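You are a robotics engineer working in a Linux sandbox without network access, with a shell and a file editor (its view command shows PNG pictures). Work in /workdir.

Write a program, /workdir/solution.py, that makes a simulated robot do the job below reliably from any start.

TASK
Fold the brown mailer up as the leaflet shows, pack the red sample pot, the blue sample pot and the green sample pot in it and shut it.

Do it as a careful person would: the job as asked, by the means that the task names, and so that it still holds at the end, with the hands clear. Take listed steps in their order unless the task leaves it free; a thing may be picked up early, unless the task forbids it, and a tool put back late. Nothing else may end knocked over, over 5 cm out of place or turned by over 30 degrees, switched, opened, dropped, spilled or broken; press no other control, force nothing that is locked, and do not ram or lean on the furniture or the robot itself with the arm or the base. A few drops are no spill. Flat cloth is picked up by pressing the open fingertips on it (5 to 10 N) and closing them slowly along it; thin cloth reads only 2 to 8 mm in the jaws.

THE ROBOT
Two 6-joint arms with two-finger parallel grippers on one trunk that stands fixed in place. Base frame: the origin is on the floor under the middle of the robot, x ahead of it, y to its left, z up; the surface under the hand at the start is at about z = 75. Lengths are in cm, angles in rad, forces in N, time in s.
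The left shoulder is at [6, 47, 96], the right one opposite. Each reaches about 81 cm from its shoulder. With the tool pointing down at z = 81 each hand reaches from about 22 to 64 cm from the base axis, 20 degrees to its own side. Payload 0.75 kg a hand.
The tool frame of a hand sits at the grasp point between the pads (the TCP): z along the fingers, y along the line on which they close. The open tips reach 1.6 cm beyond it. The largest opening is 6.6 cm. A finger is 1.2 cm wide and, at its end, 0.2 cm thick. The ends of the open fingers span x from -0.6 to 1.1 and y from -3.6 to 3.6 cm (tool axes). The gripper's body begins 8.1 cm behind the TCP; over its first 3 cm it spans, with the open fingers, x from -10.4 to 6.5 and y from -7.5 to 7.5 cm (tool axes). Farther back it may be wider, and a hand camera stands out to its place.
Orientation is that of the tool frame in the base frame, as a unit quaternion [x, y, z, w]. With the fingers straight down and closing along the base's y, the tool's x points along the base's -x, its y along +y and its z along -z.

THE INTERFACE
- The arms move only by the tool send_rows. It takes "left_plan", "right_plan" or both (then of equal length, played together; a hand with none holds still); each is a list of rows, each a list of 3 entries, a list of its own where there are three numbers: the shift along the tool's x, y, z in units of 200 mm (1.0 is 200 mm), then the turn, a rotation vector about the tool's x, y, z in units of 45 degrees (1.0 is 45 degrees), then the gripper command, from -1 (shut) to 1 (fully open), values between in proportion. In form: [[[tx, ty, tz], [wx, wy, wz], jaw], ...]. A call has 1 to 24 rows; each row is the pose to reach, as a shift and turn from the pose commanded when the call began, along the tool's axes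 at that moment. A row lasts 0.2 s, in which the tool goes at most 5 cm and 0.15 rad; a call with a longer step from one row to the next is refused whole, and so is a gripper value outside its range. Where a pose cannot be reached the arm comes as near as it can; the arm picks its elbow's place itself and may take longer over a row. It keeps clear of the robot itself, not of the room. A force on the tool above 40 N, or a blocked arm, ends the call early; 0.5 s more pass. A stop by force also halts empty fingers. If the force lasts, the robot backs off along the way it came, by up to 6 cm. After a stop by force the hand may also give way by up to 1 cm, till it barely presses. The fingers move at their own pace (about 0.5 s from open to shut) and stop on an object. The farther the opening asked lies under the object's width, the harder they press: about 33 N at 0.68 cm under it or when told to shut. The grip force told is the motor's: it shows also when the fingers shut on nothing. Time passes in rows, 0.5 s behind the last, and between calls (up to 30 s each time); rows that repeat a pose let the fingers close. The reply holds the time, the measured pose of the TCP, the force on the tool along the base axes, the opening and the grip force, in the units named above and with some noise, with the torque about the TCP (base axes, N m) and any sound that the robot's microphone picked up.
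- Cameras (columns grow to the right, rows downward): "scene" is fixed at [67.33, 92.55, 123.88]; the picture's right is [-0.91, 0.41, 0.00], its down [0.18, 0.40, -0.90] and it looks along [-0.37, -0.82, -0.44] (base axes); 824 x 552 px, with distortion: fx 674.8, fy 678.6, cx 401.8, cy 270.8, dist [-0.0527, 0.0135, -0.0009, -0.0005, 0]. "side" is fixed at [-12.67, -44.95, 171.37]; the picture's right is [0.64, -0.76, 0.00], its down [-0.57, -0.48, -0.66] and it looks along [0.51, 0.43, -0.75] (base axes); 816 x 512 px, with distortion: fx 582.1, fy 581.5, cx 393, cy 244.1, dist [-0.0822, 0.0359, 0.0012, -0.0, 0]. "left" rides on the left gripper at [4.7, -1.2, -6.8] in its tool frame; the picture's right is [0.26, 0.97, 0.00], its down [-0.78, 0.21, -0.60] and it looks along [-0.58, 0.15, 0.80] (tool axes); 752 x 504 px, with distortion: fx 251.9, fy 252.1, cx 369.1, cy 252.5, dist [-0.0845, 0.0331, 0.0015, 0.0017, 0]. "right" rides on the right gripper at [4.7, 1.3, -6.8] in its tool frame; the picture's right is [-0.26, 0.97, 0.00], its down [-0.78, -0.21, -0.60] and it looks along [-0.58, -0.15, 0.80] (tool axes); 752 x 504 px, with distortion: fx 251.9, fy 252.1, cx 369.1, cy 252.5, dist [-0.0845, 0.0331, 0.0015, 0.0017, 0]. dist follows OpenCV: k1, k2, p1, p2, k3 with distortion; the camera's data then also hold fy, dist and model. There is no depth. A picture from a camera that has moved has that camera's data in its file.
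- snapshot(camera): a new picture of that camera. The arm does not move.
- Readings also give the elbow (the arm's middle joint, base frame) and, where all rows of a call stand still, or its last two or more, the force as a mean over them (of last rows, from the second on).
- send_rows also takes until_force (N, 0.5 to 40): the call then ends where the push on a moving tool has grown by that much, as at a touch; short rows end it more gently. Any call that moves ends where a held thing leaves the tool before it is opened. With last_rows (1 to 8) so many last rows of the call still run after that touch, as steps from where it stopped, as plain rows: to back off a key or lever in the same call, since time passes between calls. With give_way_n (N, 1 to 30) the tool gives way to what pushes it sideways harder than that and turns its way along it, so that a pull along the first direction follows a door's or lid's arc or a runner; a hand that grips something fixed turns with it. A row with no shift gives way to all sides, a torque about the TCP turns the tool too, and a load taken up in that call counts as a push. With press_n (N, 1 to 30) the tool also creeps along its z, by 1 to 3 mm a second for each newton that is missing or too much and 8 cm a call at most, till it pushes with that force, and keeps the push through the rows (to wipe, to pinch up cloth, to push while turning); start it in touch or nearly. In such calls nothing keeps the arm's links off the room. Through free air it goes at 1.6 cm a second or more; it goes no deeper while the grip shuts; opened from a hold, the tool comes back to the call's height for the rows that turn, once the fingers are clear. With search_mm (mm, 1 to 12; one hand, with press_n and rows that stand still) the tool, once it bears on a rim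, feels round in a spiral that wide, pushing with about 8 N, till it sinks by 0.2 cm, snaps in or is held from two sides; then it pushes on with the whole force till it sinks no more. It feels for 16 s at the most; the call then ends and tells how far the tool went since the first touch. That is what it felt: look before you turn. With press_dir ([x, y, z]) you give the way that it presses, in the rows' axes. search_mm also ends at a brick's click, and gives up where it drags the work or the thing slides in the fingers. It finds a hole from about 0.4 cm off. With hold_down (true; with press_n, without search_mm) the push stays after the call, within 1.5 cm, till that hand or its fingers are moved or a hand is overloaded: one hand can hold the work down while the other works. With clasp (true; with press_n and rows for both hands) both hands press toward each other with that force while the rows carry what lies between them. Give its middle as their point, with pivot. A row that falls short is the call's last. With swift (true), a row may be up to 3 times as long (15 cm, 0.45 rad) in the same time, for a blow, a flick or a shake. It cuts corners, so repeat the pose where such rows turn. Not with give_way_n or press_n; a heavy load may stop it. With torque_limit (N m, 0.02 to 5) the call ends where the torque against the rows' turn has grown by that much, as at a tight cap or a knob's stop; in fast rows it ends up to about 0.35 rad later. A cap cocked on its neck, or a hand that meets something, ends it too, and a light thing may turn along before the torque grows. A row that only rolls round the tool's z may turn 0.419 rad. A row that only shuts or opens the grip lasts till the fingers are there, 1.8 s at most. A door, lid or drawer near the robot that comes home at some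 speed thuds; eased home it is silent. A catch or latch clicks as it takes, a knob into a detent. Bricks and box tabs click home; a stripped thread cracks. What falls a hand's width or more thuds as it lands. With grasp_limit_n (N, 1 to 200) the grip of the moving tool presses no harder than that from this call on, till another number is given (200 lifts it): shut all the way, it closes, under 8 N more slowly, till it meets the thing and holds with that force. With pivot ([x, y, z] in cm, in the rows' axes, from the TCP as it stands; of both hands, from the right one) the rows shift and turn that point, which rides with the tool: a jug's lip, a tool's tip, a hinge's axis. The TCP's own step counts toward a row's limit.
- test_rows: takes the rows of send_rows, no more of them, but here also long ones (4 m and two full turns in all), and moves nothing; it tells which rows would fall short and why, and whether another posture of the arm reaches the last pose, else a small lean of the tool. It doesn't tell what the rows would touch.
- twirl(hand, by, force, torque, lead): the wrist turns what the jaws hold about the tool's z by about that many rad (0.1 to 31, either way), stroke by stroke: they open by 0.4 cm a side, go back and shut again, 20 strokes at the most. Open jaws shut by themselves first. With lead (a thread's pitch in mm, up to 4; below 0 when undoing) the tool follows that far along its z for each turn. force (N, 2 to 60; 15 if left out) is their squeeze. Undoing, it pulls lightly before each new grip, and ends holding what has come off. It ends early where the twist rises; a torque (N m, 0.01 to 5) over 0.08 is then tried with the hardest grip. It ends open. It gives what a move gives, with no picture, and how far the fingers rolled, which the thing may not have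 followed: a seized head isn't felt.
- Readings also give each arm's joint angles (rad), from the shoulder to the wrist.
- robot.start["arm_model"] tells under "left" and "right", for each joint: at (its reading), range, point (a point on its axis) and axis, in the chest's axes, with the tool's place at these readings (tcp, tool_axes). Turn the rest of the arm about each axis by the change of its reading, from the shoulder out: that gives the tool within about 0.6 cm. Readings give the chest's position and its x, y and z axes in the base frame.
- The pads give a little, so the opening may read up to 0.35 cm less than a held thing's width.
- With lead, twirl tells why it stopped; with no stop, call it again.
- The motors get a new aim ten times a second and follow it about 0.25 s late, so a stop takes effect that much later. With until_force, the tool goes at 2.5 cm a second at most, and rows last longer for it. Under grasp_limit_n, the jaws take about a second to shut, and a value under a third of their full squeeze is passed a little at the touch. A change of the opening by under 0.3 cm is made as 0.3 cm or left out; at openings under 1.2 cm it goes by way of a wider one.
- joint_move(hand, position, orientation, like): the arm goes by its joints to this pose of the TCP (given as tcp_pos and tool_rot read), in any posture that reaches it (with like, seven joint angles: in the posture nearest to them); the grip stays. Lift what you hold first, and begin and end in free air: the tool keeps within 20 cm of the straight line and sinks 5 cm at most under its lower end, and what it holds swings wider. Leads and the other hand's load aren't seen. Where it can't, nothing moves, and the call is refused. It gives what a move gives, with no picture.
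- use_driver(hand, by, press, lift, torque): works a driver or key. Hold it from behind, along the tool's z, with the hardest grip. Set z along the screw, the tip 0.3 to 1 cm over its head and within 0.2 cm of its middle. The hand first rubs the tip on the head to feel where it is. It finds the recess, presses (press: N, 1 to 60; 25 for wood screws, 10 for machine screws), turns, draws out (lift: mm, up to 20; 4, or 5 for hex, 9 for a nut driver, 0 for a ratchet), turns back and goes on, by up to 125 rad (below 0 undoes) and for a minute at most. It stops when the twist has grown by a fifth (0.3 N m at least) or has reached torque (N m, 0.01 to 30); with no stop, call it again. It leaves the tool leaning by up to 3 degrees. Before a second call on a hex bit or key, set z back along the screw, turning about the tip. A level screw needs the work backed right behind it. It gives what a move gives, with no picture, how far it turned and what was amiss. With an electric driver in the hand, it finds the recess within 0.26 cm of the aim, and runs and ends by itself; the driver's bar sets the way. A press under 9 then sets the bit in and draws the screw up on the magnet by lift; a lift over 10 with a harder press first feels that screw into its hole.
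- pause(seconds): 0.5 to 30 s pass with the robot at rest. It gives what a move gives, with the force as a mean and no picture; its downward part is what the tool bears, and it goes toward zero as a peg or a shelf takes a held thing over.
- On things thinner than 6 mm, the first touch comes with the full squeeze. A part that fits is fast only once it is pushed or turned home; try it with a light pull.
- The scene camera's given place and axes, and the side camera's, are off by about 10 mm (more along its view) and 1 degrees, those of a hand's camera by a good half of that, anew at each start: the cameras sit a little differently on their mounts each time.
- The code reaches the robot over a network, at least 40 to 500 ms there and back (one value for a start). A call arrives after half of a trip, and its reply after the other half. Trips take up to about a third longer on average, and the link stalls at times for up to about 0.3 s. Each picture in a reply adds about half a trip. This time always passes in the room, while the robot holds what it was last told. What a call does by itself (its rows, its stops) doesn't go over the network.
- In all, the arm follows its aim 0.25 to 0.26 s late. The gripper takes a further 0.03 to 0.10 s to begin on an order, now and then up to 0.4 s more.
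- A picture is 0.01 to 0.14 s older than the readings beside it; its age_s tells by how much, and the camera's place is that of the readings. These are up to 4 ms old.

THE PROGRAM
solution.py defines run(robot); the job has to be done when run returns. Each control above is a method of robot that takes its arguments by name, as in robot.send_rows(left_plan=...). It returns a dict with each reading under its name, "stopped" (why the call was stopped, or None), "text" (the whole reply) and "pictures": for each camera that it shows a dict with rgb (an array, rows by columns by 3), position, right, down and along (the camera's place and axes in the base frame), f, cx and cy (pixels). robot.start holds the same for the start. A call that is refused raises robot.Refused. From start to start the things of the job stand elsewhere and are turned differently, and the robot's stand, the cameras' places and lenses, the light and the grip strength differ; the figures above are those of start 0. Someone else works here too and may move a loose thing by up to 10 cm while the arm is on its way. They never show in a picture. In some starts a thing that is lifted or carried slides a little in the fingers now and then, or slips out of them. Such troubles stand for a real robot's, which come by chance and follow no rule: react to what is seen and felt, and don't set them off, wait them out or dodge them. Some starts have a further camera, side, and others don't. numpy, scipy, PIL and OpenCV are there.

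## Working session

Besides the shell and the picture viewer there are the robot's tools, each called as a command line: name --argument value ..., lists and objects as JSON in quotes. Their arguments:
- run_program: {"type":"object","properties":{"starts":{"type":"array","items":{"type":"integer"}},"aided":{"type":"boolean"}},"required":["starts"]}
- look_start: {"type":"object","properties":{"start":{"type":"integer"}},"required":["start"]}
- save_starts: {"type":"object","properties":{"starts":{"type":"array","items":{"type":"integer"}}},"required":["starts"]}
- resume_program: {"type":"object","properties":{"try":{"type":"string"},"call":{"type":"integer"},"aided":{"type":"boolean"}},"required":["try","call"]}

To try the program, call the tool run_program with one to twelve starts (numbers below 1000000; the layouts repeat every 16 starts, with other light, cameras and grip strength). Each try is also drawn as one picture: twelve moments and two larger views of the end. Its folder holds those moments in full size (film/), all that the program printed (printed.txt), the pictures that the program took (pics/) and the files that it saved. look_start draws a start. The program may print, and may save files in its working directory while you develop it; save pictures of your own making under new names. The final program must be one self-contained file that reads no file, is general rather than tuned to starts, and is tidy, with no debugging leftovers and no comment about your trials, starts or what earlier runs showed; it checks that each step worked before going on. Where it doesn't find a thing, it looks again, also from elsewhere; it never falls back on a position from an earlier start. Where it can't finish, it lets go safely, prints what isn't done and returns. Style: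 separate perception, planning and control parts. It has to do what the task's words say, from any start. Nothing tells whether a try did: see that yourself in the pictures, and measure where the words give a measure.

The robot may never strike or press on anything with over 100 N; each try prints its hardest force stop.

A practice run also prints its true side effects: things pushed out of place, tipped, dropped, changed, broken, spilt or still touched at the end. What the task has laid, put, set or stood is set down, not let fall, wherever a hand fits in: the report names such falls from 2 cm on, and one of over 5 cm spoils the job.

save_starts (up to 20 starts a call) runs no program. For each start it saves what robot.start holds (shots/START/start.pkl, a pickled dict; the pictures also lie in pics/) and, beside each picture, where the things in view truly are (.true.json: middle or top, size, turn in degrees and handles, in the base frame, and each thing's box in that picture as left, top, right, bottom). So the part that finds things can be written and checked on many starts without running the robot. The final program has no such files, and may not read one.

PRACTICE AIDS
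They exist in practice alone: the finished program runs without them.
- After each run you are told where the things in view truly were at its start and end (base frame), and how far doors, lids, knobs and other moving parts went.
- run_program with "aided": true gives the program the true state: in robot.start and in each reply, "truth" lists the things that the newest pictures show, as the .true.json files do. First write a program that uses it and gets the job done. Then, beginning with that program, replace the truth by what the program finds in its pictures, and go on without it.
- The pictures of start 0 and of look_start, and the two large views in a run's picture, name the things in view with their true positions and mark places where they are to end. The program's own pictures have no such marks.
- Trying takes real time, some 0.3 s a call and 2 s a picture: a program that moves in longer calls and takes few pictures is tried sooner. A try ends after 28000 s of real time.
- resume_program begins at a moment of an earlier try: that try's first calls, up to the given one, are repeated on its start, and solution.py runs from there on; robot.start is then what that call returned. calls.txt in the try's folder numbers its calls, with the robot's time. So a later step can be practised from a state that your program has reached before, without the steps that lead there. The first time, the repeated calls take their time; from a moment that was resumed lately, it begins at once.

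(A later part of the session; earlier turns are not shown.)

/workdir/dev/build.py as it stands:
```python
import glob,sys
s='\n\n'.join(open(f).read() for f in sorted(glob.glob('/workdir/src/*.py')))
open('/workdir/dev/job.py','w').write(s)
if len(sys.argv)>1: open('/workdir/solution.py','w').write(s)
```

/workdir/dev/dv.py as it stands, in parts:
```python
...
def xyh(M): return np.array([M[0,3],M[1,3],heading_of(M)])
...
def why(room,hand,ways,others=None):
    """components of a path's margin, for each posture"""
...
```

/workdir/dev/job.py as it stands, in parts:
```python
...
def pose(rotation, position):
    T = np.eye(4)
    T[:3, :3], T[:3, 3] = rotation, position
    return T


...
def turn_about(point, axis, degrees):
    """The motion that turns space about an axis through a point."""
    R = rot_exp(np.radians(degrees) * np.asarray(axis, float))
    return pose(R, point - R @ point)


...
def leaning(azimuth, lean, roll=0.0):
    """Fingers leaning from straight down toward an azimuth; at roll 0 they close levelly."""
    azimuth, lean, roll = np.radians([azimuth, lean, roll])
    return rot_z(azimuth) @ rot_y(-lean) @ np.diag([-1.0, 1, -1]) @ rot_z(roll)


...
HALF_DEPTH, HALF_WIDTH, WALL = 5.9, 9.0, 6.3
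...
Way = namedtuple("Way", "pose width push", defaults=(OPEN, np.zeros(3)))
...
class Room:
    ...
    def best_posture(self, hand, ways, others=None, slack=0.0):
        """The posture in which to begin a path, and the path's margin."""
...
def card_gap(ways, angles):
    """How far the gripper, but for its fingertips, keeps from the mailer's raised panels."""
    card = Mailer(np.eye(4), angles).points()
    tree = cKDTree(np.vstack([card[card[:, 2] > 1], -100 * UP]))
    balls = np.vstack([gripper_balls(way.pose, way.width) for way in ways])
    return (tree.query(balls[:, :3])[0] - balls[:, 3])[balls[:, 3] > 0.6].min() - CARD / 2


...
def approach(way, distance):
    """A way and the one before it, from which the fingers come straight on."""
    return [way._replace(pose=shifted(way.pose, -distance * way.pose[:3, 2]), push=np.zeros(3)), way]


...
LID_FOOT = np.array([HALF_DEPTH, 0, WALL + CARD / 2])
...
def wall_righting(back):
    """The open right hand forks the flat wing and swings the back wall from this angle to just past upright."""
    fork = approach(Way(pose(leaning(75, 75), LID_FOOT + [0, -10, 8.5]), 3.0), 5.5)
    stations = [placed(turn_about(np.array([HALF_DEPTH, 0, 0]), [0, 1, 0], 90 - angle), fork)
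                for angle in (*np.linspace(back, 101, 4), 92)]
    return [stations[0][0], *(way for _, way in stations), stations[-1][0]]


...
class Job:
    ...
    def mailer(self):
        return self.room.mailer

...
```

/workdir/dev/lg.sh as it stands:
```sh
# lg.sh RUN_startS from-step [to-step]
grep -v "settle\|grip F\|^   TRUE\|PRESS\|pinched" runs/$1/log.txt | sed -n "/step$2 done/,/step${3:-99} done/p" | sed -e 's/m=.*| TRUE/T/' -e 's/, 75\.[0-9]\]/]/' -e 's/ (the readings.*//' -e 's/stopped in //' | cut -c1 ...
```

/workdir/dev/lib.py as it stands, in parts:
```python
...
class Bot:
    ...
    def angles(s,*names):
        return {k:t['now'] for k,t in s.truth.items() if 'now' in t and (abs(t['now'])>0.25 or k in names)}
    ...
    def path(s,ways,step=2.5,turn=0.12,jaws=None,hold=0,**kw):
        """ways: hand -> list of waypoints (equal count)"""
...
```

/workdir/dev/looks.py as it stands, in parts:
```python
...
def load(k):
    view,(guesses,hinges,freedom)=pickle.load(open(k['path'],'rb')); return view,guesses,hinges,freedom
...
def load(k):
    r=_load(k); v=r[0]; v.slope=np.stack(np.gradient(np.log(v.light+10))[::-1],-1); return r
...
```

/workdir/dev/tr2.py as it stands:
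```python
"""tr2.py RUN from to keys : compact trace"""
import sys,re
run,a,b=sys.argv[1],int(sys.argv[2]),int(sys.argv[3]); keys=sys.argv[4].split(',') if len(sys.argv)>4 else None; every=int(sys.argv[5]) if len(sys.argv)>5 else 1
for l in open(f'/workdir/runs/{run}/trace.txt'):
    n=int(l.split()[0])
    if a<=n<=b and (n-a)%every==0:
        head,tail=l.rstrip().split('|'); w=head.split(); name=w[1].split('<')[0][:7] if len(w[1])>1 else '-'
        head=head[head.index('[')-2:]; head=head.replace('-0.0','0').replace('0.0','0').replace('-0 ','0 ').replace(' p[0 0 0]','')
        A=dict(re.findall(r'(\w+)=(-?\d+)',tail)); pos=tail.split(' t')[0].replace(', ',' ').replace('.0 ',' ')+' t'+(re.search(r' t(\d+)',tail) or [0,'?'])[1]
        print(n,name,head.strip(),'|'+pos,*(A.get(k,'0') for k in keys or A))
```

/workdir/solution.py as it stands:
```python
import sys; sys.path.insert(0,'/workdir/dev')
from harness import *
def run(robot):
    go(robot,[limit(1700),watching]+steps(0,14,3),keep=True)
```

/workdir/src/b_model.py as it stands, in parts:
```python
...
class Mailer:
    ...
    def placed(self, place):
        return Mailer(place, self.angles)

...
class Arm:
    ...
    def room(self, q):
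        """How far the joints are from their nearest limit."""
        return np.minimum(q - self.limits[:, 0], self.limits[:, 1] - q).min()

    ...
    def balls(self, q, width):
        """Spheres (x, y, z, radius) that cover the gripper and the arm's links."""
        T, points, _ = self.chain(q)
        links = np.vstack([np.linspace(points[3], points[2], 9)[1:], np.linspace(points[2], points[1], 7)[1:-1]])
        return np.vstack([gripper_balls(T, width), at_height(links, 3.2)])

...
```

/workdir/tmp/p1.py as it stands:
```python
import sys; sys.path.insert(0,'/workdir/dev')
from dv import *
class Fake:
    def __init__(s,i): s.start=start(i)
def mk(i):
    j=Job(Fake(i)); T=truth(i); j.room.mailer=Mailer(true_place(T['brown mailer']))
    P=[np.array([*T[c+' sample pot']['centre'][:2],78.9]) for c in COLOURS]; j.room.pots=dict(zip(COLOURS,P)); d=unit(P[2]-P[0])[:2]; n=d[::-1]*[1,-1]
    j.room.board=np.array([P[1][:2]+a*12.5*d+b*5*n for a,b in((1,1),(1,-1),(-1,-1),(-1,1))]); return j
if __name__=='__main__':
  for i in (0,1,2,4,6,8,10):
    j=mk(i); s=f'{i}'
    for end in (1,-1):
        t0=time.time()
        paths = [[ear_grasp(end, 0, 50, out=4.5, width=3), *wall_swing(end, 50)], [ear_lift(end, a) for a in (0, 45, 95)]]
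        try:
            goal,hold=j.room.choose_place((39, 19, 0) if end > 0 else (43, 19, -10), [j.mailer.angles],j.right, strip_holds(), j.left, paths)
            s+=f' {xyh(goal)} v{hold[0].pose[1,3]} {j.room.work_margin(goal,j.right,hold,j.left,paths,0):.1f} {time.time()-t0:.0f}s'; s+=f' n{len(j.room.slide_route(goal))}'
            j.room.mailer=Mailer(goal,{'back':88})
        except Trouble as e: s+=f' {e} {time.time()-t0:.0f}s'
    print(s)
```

```bash
cd /workdir && grep -h "cooler" runs/077_start*/log.txt; for s in 83 98 94 93 95 103 107 101; do grep "look#" runs/077_start$s/log.txt | tail -1 | cut -c1-330; done; grep -h "put_pot\|settle" runs/077_start*/trace.txt | grep -B1 "settle<put_pot" | grep "^[0-9]* put_pot" | awk '{print $3,$7,$8,$9}' | sort | uniq -c | sort -k3 | tr '\n' ';' ; ls runs/077_start88/t*.pkl runs/077_start81/t*.pkl runs/077_start101/t*.pkl runs/077_start103/t*.pkl runs/077_start94/t*.pkl; cat dev/dry.py
```

```text
  cooler [44.62 51.75 41.99]
  cooler [71.88 29.88  1.33]
  cooler None
  cooler None
  cooler [44.88 51.75 41.99]
  cooler [73.38 28.75 -1.25]
  cooler [ 69.75  31.   -11.31]
  cooler [71.62 42.   -1.43]
  cooler None
  cooler None
  cooler None
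  cooler [72.88 40.   -4.29]
  [811] look#31 m=1.00 e=310 [37.3 15.1  3.3] z75.1 tilt [-0.1  0. ] front=90 back=92 lid=86 tuck=99 lbe=92 lfe=88 lw=102 lo=90 lt=90 li=90 rbe=100 rfe=94 rw=105 ro=90 rt=90 ri=90 | TRUE [37.3, 15.1, 75.1] 3.0 tilt0 front=89 back=91 lid=87 tuck=93 lbe=90 lfe=90 lw=103 lo=90 lt=81 li=99 rbe=90 rfe=90 rw=103 ro=90 rt=81 ri=98
  [833] look#32 m=1.00 e=386 [36.2 15.8 -0.9] z75.2 tilt [-0.1  0. ] front=91 back=92 lid=85 tuck=90 lbe=92 lfe=90 lw=102 lo=90 lt=90 li=90 rbe=90 rfe=92 rw=105 ro=90 rt=90 ri=90 | TRUE [35.7, 15.9, 75.1] -1.0 tilt0 front=89 back=91 lid=88 tuck=92 lbe=90 lfe=90 lw=103 lo=90 lt=81 li=98 rbe=90 rfe=90 rw=103 ro=90 rt=80 ri=99
  [842] look#32 m=1.00 e=220 [35.6 16.1  2.3] z75.1 tilt [-0.2 -0.2] front=89 back=92 lid=91 tuck=73 lbe=96 lfe=90 lw=100 lo=90 lt=90 li=90 rbe=94 rfe=92 rw=104 ro=90 rt=90 ri=90 | TRUE [35.5, 15.9, 75.1] 2.0 tilt0 front=89 back=91 lid=91 tuck=88 lbe=90 lfe=90 lw=103 lo=90 lt=81 li=98 rbe=90 rfe=90 rw=103 ro=90 rt=81 ri=98
  [821] look#30 m=1.00 e=234 [36.3 15.8  4.6] z75.1 tilt [-0.1 -0. ] front=90 back=92 lid=90 tuck=75 lbe=93 lfe=86 lw=104 lo=90 lt=90 li=90 rbe=96 rfe=92 rw=105 ro=90 rt=90 ri=90 | TRUE [36.7, 15.5, 75.1] 4.0 tilt0 front=89 back=91 lid=91 tuck=88 lbe=90 lfe=90 lw=103 lo=90 lt=81 li=98 rbe=90 rfe=90 rw=103 ro=90 rt=82 ri=97
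  [898] look#35 m=1.00 e=190 [36.3 16.4  0.6] z75.1 tilt [-0.1 -0.1] front=90 back=92 lid=91 tuck=73 lbe=96 lfe=88 lw=102 lo=90 lt=90 li=90 rbe=98 rfe=92 rw=105 ro=90 rt=90 ri=90 | TRUE [37.0, 16.6, 75.1] 1.0 tilt0 front=89 back=91 lid=91 tuck=88 lbe=90 lfe=90 lw=103 lo=90 lt=81 li=98 rbe=90 rfe=90 rw=103 ro=90 rt=81 ri=98
  [892] look#38 m=1.00 e=341 [36.6 15.8  3.6] z75.1 tilt [-0.   0.2] front=90 back=93 lid=85 tuck=89 lbe=94 lfe=90 lw=104 lo=90 lt=90 li=90 rbe=100 rfe=88 rw=105 ro=90 rt=90 ri=90 | TRUE [36.3, 16.2, 75.1] 4.0 tilt0 front=89 back=91 lid=91 tuck=88 lbe=90 lfe=90 lw=103 lo=90 lt=81 li=99 rbe=90 rfe=90 rw=103 ro=90 rt=81 ri=98
  [859] look#34 m=1.00 e=191 [36.9 15.6 -0.5] z75.2 tilt [-0.1 -0.1] front=90 back=92 lid=91 tuck=73 lbe=92 lfe=90 lw=102 lo=90 lt=90 li=90 rbe=100 rfe=90 rw=106 ro=90 rt=90 ri=90 | TRUE [37.3, 15.2, 75.1] -1.0 tilt0 front=89 back=91 lid=91 tuck=88 lbe=90 lfe=90 lw=103 lo=90 lt=80 li=99 rbe=90 rfe=90 rw=103 ro=90 rt=81 ri=98
  [836] look#35 m=0.98 e=266 [46.  18.  -0.7] z75.1 tilt [-0. -0.] front=92 back=92 lid=53 tuck=72 lbe=94 lfe=90 lw=100 lo=90 lt=90 li=90 rbe=80 rfe=92 rw=106 ro=90 rt=90 ri=90 | TRUE [46.4, 18.4, 75.1] -1.0 tilt0 front=90 back=91 lid=55 tuck=70 lbe=90 lfe=90 lw=103 lo=90 lt=80 li=99 rbe=90 rfe=90 rw=103 ro=90 rt=82 ri=98
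      1 r e[-0.0 -0.1 -0.1];      1 r e[-0.0 -0.1 -0.4];      1 r e[-0.0 -0.1 0.2];      1 r e[-0.0 -0.2 -0.4];      1 r e[-0.0 -0.2 0.0];      1 l e[-0.0 0.0 -0.2];      1 l e[-0.0 0.2 -0.1];      1 l e[-0.0 0.2 -0.2];      1 r e[-0.0 0.2 0.3];      1 l e[-0.0 0.4 -0.3];      1 r e[-0.1 -0.0 -0.6];      1 r e[-0.1 -0.0 0.1];      1 l e[-0.1 -0.1 -0.2];      1 r e[-0.1 -0.1 -0.3];      1 l e[-0.1 -0.1 -0.4];      1 l e[-0.1 -0.1 0.1];      1 l e[-0.1 -0.2 -0.2];      1 l e[-0.1 -0.2 -0.4];      1 l e[-0.1 0.0 0.1];      1 r e[-0.1 0.0 0.2];      1 l e[-0.1 0.1 -0.1];      1 l e[-0.1 0.1 -0.4];      1 l e[-0.1 0.1 -0.5];      1 l e[-0.1 0.1 0.0];      1 l e[-0.1 0.2 -0.0];      1 l e[-0.1 0.2 -0.1];      1 l e[-0.1 0.2 -0.3];      2 l e[-0.1 0.2 -0.4];      1 r e[-0.1 0.3 0.2];      1 r e[-0.2 -0.0 -0.4];      1 l e[-0.2 -0.0 0.0];      1 r e[-0.2 -0.1 -0.4];      1 r e[-0.2 -0.2 -0.5];      1 r e[-0.2 -0.2 -0.6];      1 r e[-0.2 -0.2 -0.7];      1 r e[-0.2 -0.3 -0.4];      1 l e[-0.2 0.0 -0.1];      1 r e[-0.2 0.0 -0.5];      1 r e[-0.2 0.1 -0.1];      1 l e[-0.2 0.1 -0.2];      1 l e[-0.2 0.2 -0.1];      1 l e[-0.2 0.2 -0.2];      1 l e[-0.3 -0.0 -0.0];      1 r e[-0.3 -0.5 -1.0];      1 l e[-0.3 0.1 -0.2];      1 l e[-0.3 0.4 -0.5];      1 l e[0.0 -0.1 -0.3];      1 l e[0.0 0.0 -0.2];      1 l e[0.0 0.1 -0.2];      2 r e[0.0 0.1 0.2];      1 r e[0.0 0.1 0.4];      1 r e[0.0 0.2 -0.2];      1 l e[0.0 0.2 -0.4];      1 r e[0.1 -0.0 -0.2];      1 r e[0.1 -0.0 0.1];      1 r e[0.1 -0.0 0.2];      1 r e[0.1 -0.1 0.1];      1 l e[0.1 -0.2 0.1];      1 r e[0.1 -0.3 -0.2];      1 r e[0.1 0.1 -0.0];      1 l e[0.1 0.2 -0.1];      1 r e[0.1 0.2 0.3];      1 r e[0.1 0.3 0.4];      1 l e[0.2 -0.1 -0.4];      1 l e[0.2 0.1 -0.1];      1 r e[0.2 0.1 0.1];      2 l e[0.2 0.1 0.1];      1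 r e[0.2 0.1 0.2];      1 r e[0.2 0.1 0.3];      1 r e[0.2 0.4 0.3];      1 r e[0.3 0.3 0.7];      1 r e[0.3 0.4 0.8];runs/077_start101/t794.pkl
runs/077_start101/t816.pkl
runs/077_start101/t836.pkl
runs/077_start103/t148.pkl
runs/077_start81/t602.pkl
runs/077_start81/t622.pkl
runs/077_start81/t642.pkl
runs/077_start88/t331.pkl
runs/077_start88/t362.pkl
runs/077_start88/t396.pkl
runs/077_start94/t624.pkl
"""kinematic dry run of the whole job: python3 dev/dry.py seed layouts..."""
import sys,traceback; sys.path.insert(0,'/workdir/tmp')
from p1 import *
import job
S={}
def caller(n=2):
    f=sys._getframe(n); out=[]
    while f and len(out)<3:
        if f.f_code.co_filename.endswith('job.py') and f.f_code.co_name not in('follow','change','shift','play','attempt'): out.append(f.f_code.co_name)
        f=f.f_back
    return '<'.join(out)
def setq(h,q,w=None):
    h.link.reply[h.name+'_joint angles']=list(np.insert(q-h.offsets,2,0))
    if w is not None: h.link.reply[h.name+'_grip_width']=w
def audit(h,q,w):
    j=S['j']; b=h.arm.balls(q,w); R=j.room
    g={'arms':R.ball_gap(b,h.other().balls()),'plat':platform_gap(b),'table':(b[:,2]-b[:,3]-TABLE)[b[:,3]>1].min(),'lim':10*h.within_limits(q),'far':72-np.max(b[:,0]+b[:,3])}
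    for k,v in g.items():
        if v<0.0:
            key=(k,h.name[0],caller(3)); S['bad'][key]=min(S['bad'].get(key,9),round(float(v),1))
def play(h,ways,**k):
    st=(h.q,h.loaded,h.way,h.drift); h.targets(ways); h.q,h.loaded,h.way,h.drift=st
    for i,w in enumerate(ways):
        h.aim(w)
        if i%2==0: audit(h,h.q,w.width)
    S['t']+=0.2*len(ways)+0.7
    w=ways[-1].width
    if w<0.05: w=3.7 if 'pot' in caller() else 0.5 if 'wing' in caller() else 0.2
    setq(h,h.q,w)
def jump(h,q):
    S['t']+=2.5; h.q=h.loaded=q; h.way=Way(h.arm.forward(q),h.way.width); setq(h,q)
job.Hand.play=play; job.Hand.jump=jump
def wait(l,s): S['t']+=s
job.Link.wait=wait
job.Hand.touch_down=lambda h,d,f: h.shift(-UP*d,push=-UP*f)
job.Job.view=lambda j,h: None
job.Job.spot_pot=lambda j,v,c,n,h: True
job.Job.mailer_stays=lambda j,h: True
job.find_board=lambda v,p: S['board']
def recog(view,guesses,hinges,freedom):
    m=guesses[0]; c=S['rng']; k=S.pop('err',0.3)
    a=m.angles|{n:m.angles[n]+c.normal()*2 for n in hinges if 'ear' in n or 'outer' in n or 'inner' in n}
    p=nudged(m.place,np.r_[c.normal(size=2)*k,0,0,0,c.normal()*0.04*k])
    return Fit(Mailer(p,a),[],1,200,{})
job.recognise=recog
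def calibrate(j):
    for h in j.hands.values(): j.park(h)
    for h in (j.right,j.left):
        options=j.room.viewpoints(h,j.mailer.points()[::20],(-150,50) if h is j.left else (0,130),(0,50),(26,34),80)
        for q in telling_postures(h,[q for _,q in options],j.mailer.point(4,0,0),5): j.travel(h,q)
        j.park(h)
    for h in j.hands.values(): h.calibrate(np.radians(S['rng'].normal(size=6)*[1.2,0.7,0.7,3,1.5,3]))
    j.room.pots,j.room.board={},None
    j.room.cooler=S['cooler']
    j.view_from(j.left,at_height(66 * np.transpose(cos_sin(np.arange(30, 61, 3))), TAPS_HEIGHT),(-15, 35), (50, 70), (28, 34))
job.Job.calibrate=calibrate
_fp=job.Job.find_pots
def fp(j):
    if not j.room.pots: j.room.pots=dict(S['pots'])
    _fp(j)
job.Job.find_pots=fp
_drag=job.Job.drag
def drag(j,g):
    p=j.mailer.place; _drag(j,g); S['err']=0.04*apart(p,j.mailer.place)[0]+0.1; S['n']+='d'
job.Job.drag=drag
_tow=job.Job.tow
def tow(j,g): _tow(j,g); S['n']+='t'; S['err']=0.2
job.Job.tow=tow
_seat=job.Job.seat_tabs
def seat(j,h):
    _seat(j,h); r=S['rng'].uniform()
    if r<0.55: j.link.clicks+=2
    elif r<0.8: j.shapes=j.shapes[1:]; S['n']+='H'
    else: S['n']+='G'
job.Job.seat_tabs=seat
_begin=job.Job.begin
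def begin(j,h,*paths):
    try: return _begin(j,h,*paths)
    except Trouble as e:
        if os.environ.get('WHY') and 'no room' in str(e):
            print('WHY',caller(),xyh(j.mailer.place))
            for p in paths: why(j.room,h,p,h.other().balls()); print('   -')
        raise
job.Job.begin=begin
if os.environ.get('PL'):
    _cp=job.Room.choose_place
    def cp(r,*a,**k):
        x=_cp(r,*a,**k); print('   place',caller(),xyh(x[0]).round(1),x[1][-1].pose[:3,3].round(1)); return x
    job.Room.choose_place=cp
    _pp=job.Job.put_pot
    def pp(j,h,c,rel,rise): print('   put',c,h.name,rel[1].pose[:3,3].round(1),np.degrees(np.arccos(-rel[1].pose[2,2])).round(),rel[-1].pose[:3,3].round(1)); _pp(j,h,c,rel,rise)
    job.Job.put_pot=pp
def dry(i,seed):
    j=mk(i); j.link.reply=dict(j.link.reply); S.update(j=j,cooler=pose(rot_z(np.pi/4),[46.15,52.95,95]) if i==4 else None,bad={},t=0,n='',rng=np.random.default_rng(seed*100+i),pots=dict(j.room.pots),board=j.room.board); j.room.pots={}; j.room.board=None
    out=[]; t0=time.process_time()
    for k,(name,step) in enumerate(j.steps()):
        for count in range(int(os.environ.get('TRIES',3))):
            try:
                if count and j.room.board is not None: j.look(j.left); j.find_pots()
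                step(); break
            except Trouble as e:
                tb=traceback.extract_tb(e.__traceback__); out.append(f'  s{k} {e} '+'>'.join(t.name for t in tb[1:-1])+f' at {xyh(j.mailer.place).round(0)}')
                pickle.dump(j,open(f'/workdir/tmp/dry{i}.pkl','wb')) if len(out)==1 else None
                j.clear_hands()
        else: out.append('  GAVE UP'); break
    print(i,f"t={S['t']:.0f} cpu={time.process_time()-t0:.0f}",S['n'],' '.join(f'{k[0]}/{k[1]}/{k[2]}:{v}' for k,v in S['bad'].items()),*('\n'+o for o in out),flush=True)
if __name__=='__main__':
    for i in map(int,sys.argv[2:]): dry(i,int(sys.argv[1]))
```

```bash
cd /workdir && python3 dev/tr2.py 077_start81 575 604 back,front,lid,tuck,lw,rw | cut -c1-150; sh dev/lg.sh 077_start88 5 | head -60; cat tmp/p1.py
```

```text
575 grip r [3.7 -42.0 2.2] e[-0.1 0 0] w3.65 F24 f[-2 -1 2] | [35.3 16.4] -3.0 t0 91 90 0 0 0 0
576 put_pot r [3.6 -42.0 3.8] e[0 0 0.1] w3.65 F24 f[-1 0 -5] | [35.3 16.4] -3.0 t0 91 90 0 0 0 0
577 put_pot r [-0.5 -16.2 3.9] e[0 0 0] w3.65 F24 f[-4 -10 2] | [34.3 20.2] 0.0 t0 91 90 2 0 0 2
578 put_pot r [-0.3 -15.7 3.6] e[-0.3 -0.5 -1.0] w3.65 F24 f[-1 -3 11] | [34.3 20.3] 0.0 t0 91 90 0 0 0 2
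579 settle r [-0.2 -15.7 3.6] e[-0.3 -0.5 -1.0] w3.65 F24 f[-1 -2 11] | [34.3 20.3] 0.0 t0 91 90 0 0 0 2
580 settle r [-0.1 -15.7 3.5] e[-0.4 -0.5 -0.9] w3.65 F24 f[2 0 16] | [34.3 20.3] 0.0 t0 91 90 0 0 0 0
581 settle r [0 -15.7 3.6] e[-0.5 -0.5 -0.9] w3.65 F24 f[0 -2 20] | [34.3 20.3] 0.0 t0 91 90 2 0 0 0
582 settle r [-0.8 -16.3 2.5] e[0.2 0.1 0.1] w3.65 F24 f[1 -1 15] | [35 20.4] 0.0 t25 90 90 45 0 0 8
583 put_pot r [-0.8 -16.5 1.5] e[0.3 0.2 0] w3.65 F24 f[0 -5 20] | [38.8 21.3] -18.0 t39 90 90 67 0 0 -8
584 put_pot r [-1.0 -16.8 0.3] e[0.5 0.6 1.1] w4.65 F0 f[-1 -3 11] | [42 20.7] -32.0 t53 90 90 89 0 0 -23
585 put_pot r [-1.6 -17.5 5.1] e[1.1 1.3 3.3] w4.65 F0 f[0 -1 -4] | [37.2 20.8] -8.0 t0 90 90 48 0 0 -5
587 travel r [-1.7 -17.5 5.2] e[1.1 1.3 3.3] w6.55 F0 f[0 -1 -4] | [37.2 20.8] -8.0 t0 90 90 48 0 0 -5
589 travel l [-10.7 29.4 24.4] e[0.3 -0.1 -0.4] w5.58 F0 f[2 1 0] | [37.2 20.8] -8.0 t0 90 90 48 0 -11 -5
593 take_po l [-0.8 -16.1 1.6] e[-0.1 0 0] w5.58 F0 f[-1 -1 2] | [37.2 20.8] -8.0 t0 90 90 48 0 -11 -5
594 grip l [-0.8 -16.1 1.5] e[-0.1 0 0.1] w3.63 F24 f[-3 6 4] | [37.2 20.8] -8.0 t0 90 90 48 0 -11 -5
595 put_pot l [-0.9 -16.2 8.8] e[0 0 0.8] w3.63 F24 f[0 2 -4] | [37.2 20.8] -8.0 t0 90 90 48 0 -11 -5
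596 put_pot l [2.2 -3.3 9.5] e[0.2 0.1 0.1] w3.63 F24 f[4 -7 -3] | [42.7 27.3] -14.0 t0 90 90 46 0 -11 -6
597 settle l [2.2 -3.3 9.5] e[0.2 0.1 0.1] w3.63 F24 f[4 -6 -3] | [42.7 27.3] -14.0 t0 90 90 46 0 -11 -6
598 settle l [2.5 -3.1 9.7] e[-0.1 -0.1 0] w3.63 F24 f[2 -3 -3] | [42.9 27.5] -14.0 t0 90 90 46 0 -11 -6
600 put_pot l [-0.7 -16.0 1.6] e[-0.2 -0.1 0] w3.63 F24 f[1 -2 4] | [42.9 27.5] -14.0 t0 90 90 46 0 -11 -6
601 put_pot l [-0.7 -16.0 1.5] e[-0.2 -0.1 0.1] w4.63 F0 f[0 0 2] | [42.9 27.5] -14.0 t0 90 90 46 0 -11 -6
602 put_pot l [-0.7 -15.9 7.9] e[-0.2 -0.2 0.7] w4.63 F0 f[0 1 -4] | [42.9 27.5] -14.0 t0 90 90 46 0 -11 -6
604 travel l [-0.7 -16.0 8.1] e[-0.2 -0.2 0.5] w6.60 F0 f[3 -6 -2] | [42.9 27.5] -14.0 t0 90 90 46 0 -11 -6
== step5 done: call 296 t=618 cpu=1
  [310] look#15 T [33.9, 18.0, 77.8] -1.0 tilt10 front=86 back=86 lbe=5 lfe=5 lo=3 lt=4 li=5 rbe=96 rfe=96 ro=52 rt=33 ri=2
  place [35.02 17.39 10.  ]
  [331] look#16 T [35.3, 16.2, 76.6] 10.0 tilt9 front=90 back=82 lbe=5 lfe=5 rbe=96 rfe=96 ro=51 rt=33 ri=2
Trouble: the right arm has no room for its path.
  !! [331] t=706 lock_side>right_back_wall>reach>begin
  [343] look#18 T [35.3, 17.0] 10.0 tilt0 front=90 back=82 lbe=5 lfe=5 rbe=96 rfe=96 ro=50 rt=33
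  place [34.02 17.39 10.  ]
  [362] look#19 T [34.1, 16.3, 76.5] 9.0 tilt8 front=90 back=81 lbe=5 lfe=5 rbe=96 rfe=96 ro=50 rt=33
Trouble: the right arm has no room for its path.
  !! [362] t=766 lock_side>right_back_wall>reach>begin
  [376] look#21 T [33.9, 17.2] 10.0 tilt0 front=90 back=81 lbe=5 lfe=5 rbe=96 rfe=96 ro=50 rt=33
  place [33.87 18.07 10.54]
  [396] look#22 T [34.1, 16.9, 76.5] 10.0 tilt8 front=89 back=80 lbe=5 lfe=5 rbe=96 rfe=96 ro=50 rt=33
Trouble: the right arm has no room for its path.
  !! [396] t=828 lock_side>right_back_wall>reach>begin
FAILED <function steps.<locals>.stage.<locals>.f at 0x7f47c550b1a0> Trouble('gave up') []
import sys; sys.path.insert(0,'/workdir/dev')
from dv import *
class Fake:
    def __init__(s,i): s.start=start(i)
def mk(i):
    j=Job(Fake(i)); T=truth(i); j.room.mailer=Mailer(true_place(T['brown mailer']))
    P=[np.array([*T[c+' sample pot']['centre'][:2],78.9]) for c in COLOURS]; j.room.pots=dict(zip(COLOURS,P)); d=unit(P[2]-P[0])[:2]; n=d[::-1]*[1,-1]
    j.room.board=np.array([P[1][:2]+a*12.5*d+b*5*n for a,b in((1,1),(1,-1),(-1,-1),(-1,1))]); return j
if __name__=='__main__':
  for i in (0,1,2,4,6,8,10):
    j=mk(i); s=f'{i}'
    for end in (1,-1):
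        t0=time.time()
        paths = [[ear_grasp(end, 0, 50, out=4.5, width=3), *wall_swing(end, 50)], [ear_lift(end, a) for a in (0, 45, 95)]]
        try:
            goal,hold=j.room.choose_place((39, 19, 0) if end > 0 else (43, 19, -10), [j.mailer.angles],j.right, strip_holds(), j.left, paths)
            s+=f' {xyh(goal)} v{hold[0].pose[1,3]} {j.room.work_margin(goal,j.right,hold,j.left,paths,0):.1f} {time.time()-t0:.0f}s'; s+=f' n{len(j.room.slide_route(goal))}'
            j.room.mailer=Mailer(goal,{'back':88})
        except Trouble as e: s+=f' {e} {time.time()-t0:.0f}s'
    print(s)
```

```bash
cd /workdir && grep -n "def why" -A28 dev/dv.py; python3 dev/build.py; cat > tmp/q1.py <<'E'
import sys; sys.path.insert(0,'/workdir/dev')
from dv import *
def wr(back,az,lean,v=10,h=8.5,roll=0):
    fork = approach(Way(pose(leaning(az, lean,roll), LID_FOOT + [0, -v, h]), 3.0), 5.5)
    stations = [placed(turn_about(np.array([HALF_DEPTH, 0, 0]), [0, 1, 0], 90 - angle), fork) for angle in (*np.linspace(back, 101, 4), 92)]
    return [stations[0][0], *(way for _, way in stations), stations[-1][0]]
for t in (331,362,396):
    j,n,T=pickle.load(open(f'runs/077_start88/t{t}.pkl','rb')); h=j.right; b=j.mailer.angles['back']; print(t,b,xyh(j.mailer.place))
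    if t==331: why(j.room,h,placed(j.mailer.place,wall_righting(b)),j.left.balls())
    for az,lean,roll in product((75,60,90),(75,60,45),(0,180)):
        w=wr(b,az,lean,roll=roll); print(f'{az},{lean},{roll}: {j.room.best_posture(h,placed(j.mailer.place,w),j.left.balls())[1]:.1f}/{card_gap(w[:2],j.mailer.angles):.1f}',end='; ')
    print()
E
python3 tmp/q1.py
```

```text
35:def why(room,hand,ways,others=None):
36-    """components of a path's margin, for each posture"""
37-    for q in hand.arm.postures(ways[0].pose):
38-        c=np.full(5,99.); q0=q; msg=''
39-        for i,way in enumerate([ways[0],*subdivide(ways[0],ways[1:],5.0,0.3)]):
40-            f=hand.posture(way.pose,q)
41-            if f is None or np.abs(f-q).max()>0.9: msg=f'breaks at {i}: {q} -> {hand.arm.postures(way.pose)}'; break
42-            q=f; b=hand.arm.balls(q,way.width)
43-            c=np.minimum(c,[15*hand.within_limits(q),7*abs(q[4])-0.5,room.fixed_gap(b,False),room.FAR-(b[:,0]+b[:,3]).max(),99 if others is None else room.ball_gap(b,others)])
44-        print('  ',hand.name,q0.round(1),'lim/sing/fixed/far/other',c.round(1),msg[:150])
331 83.66993946849317 [34.91 17.04 10.89]
   right [ 0.6  0.7  1.6  1.9  1.  -2.2] lim/sing/fixed/far/other [ 5.5  5.9 -3.2 14.5 14.2] 
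   right [ 0.6  0.7  1.6 -1.2 -1.   0.9] lim/sing/fixed/far/other [ 5.7  5.9 -3.2 14.5 14.2] 
75,75,0: -3.2/0.4; 75,75,180: -3.2/0.3; 75,60,0: -2.4/0.5; 75,60,180: -2.6/0.4; 75,45,0: 1.6/0.9; 75,45,180: 1.6/0.7; 60,75,0: -0.6/-0.2; 60,75,180: -0.6/-0.2; 60,60,0: -0.1/0.0; 60,60,180: -0.3/-0.1; 60,45,0: 1.0/0.5; 60,45,180: 1.1/0.3; 90,75,0: -3.2/1.2; 90,75,180: -3.2/1.2; 90,60,0: -3.1/1.2; 90,60,180: -3.2/1.2; 90,45,0: -0.2/1.5; 90,45,180: -0.6/1.4; 
362 82.03172426023066 [33.71 17.23 10.28]
75,75,0: -2.9/0.4; 75,75,180: -3.0/0.4; 75,60,0: -1.9/0.5; 75,60,180: -2.5/0.4; 75,45,0: 1.7/0.9; 75,45,180: 2.0/0.7; 60,75,0: 0.4/-0.2; 60,75,180: 0.5/-0.2; 60,60,0: 0.8/0.0; 60,60,180: 0.7/-0.1; 60,45,0: 0.8/0.5; 60,45,180: 0.9/0.3; 90,75,0: -3.2/1.2; 90,75,180: -3.2/1.2; 90,60,0: -2.7/1.3; 90,60,180: -3.2/1.2; 90,45,0: 0.4/1.5; 90,45,180: -0.0/1.4; 
396 81.34761384520978 [33.67 17.71 11.17]
75,75,0: -3.2/0.4; 75,75,180: -3.2/0.4; 75,60,0: -1.8/0.5; 75,60,180: -2.5/0.4; 75,45,0: 1.2/0.9; 75,45,180: 1.5/0.7; 60,75,0: 0.4/-0.2; 60,75,180: 0.4/-0.2; 60,60,0: 0.8/0.0; 60,60,180: 0.6/-0.1; 60,45,0: 0.8/0.5; 60,45,180: 0.9/0.3; 90,75,0: -3.2/1.2; 90,75,180: -3.2/1.2; 90,60,0: -2.7/1.3; 90,60,180: -3.2/1.2; 90,45,0: -0.3/1.5; 90,45,180: -0.1/1.4; 
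```

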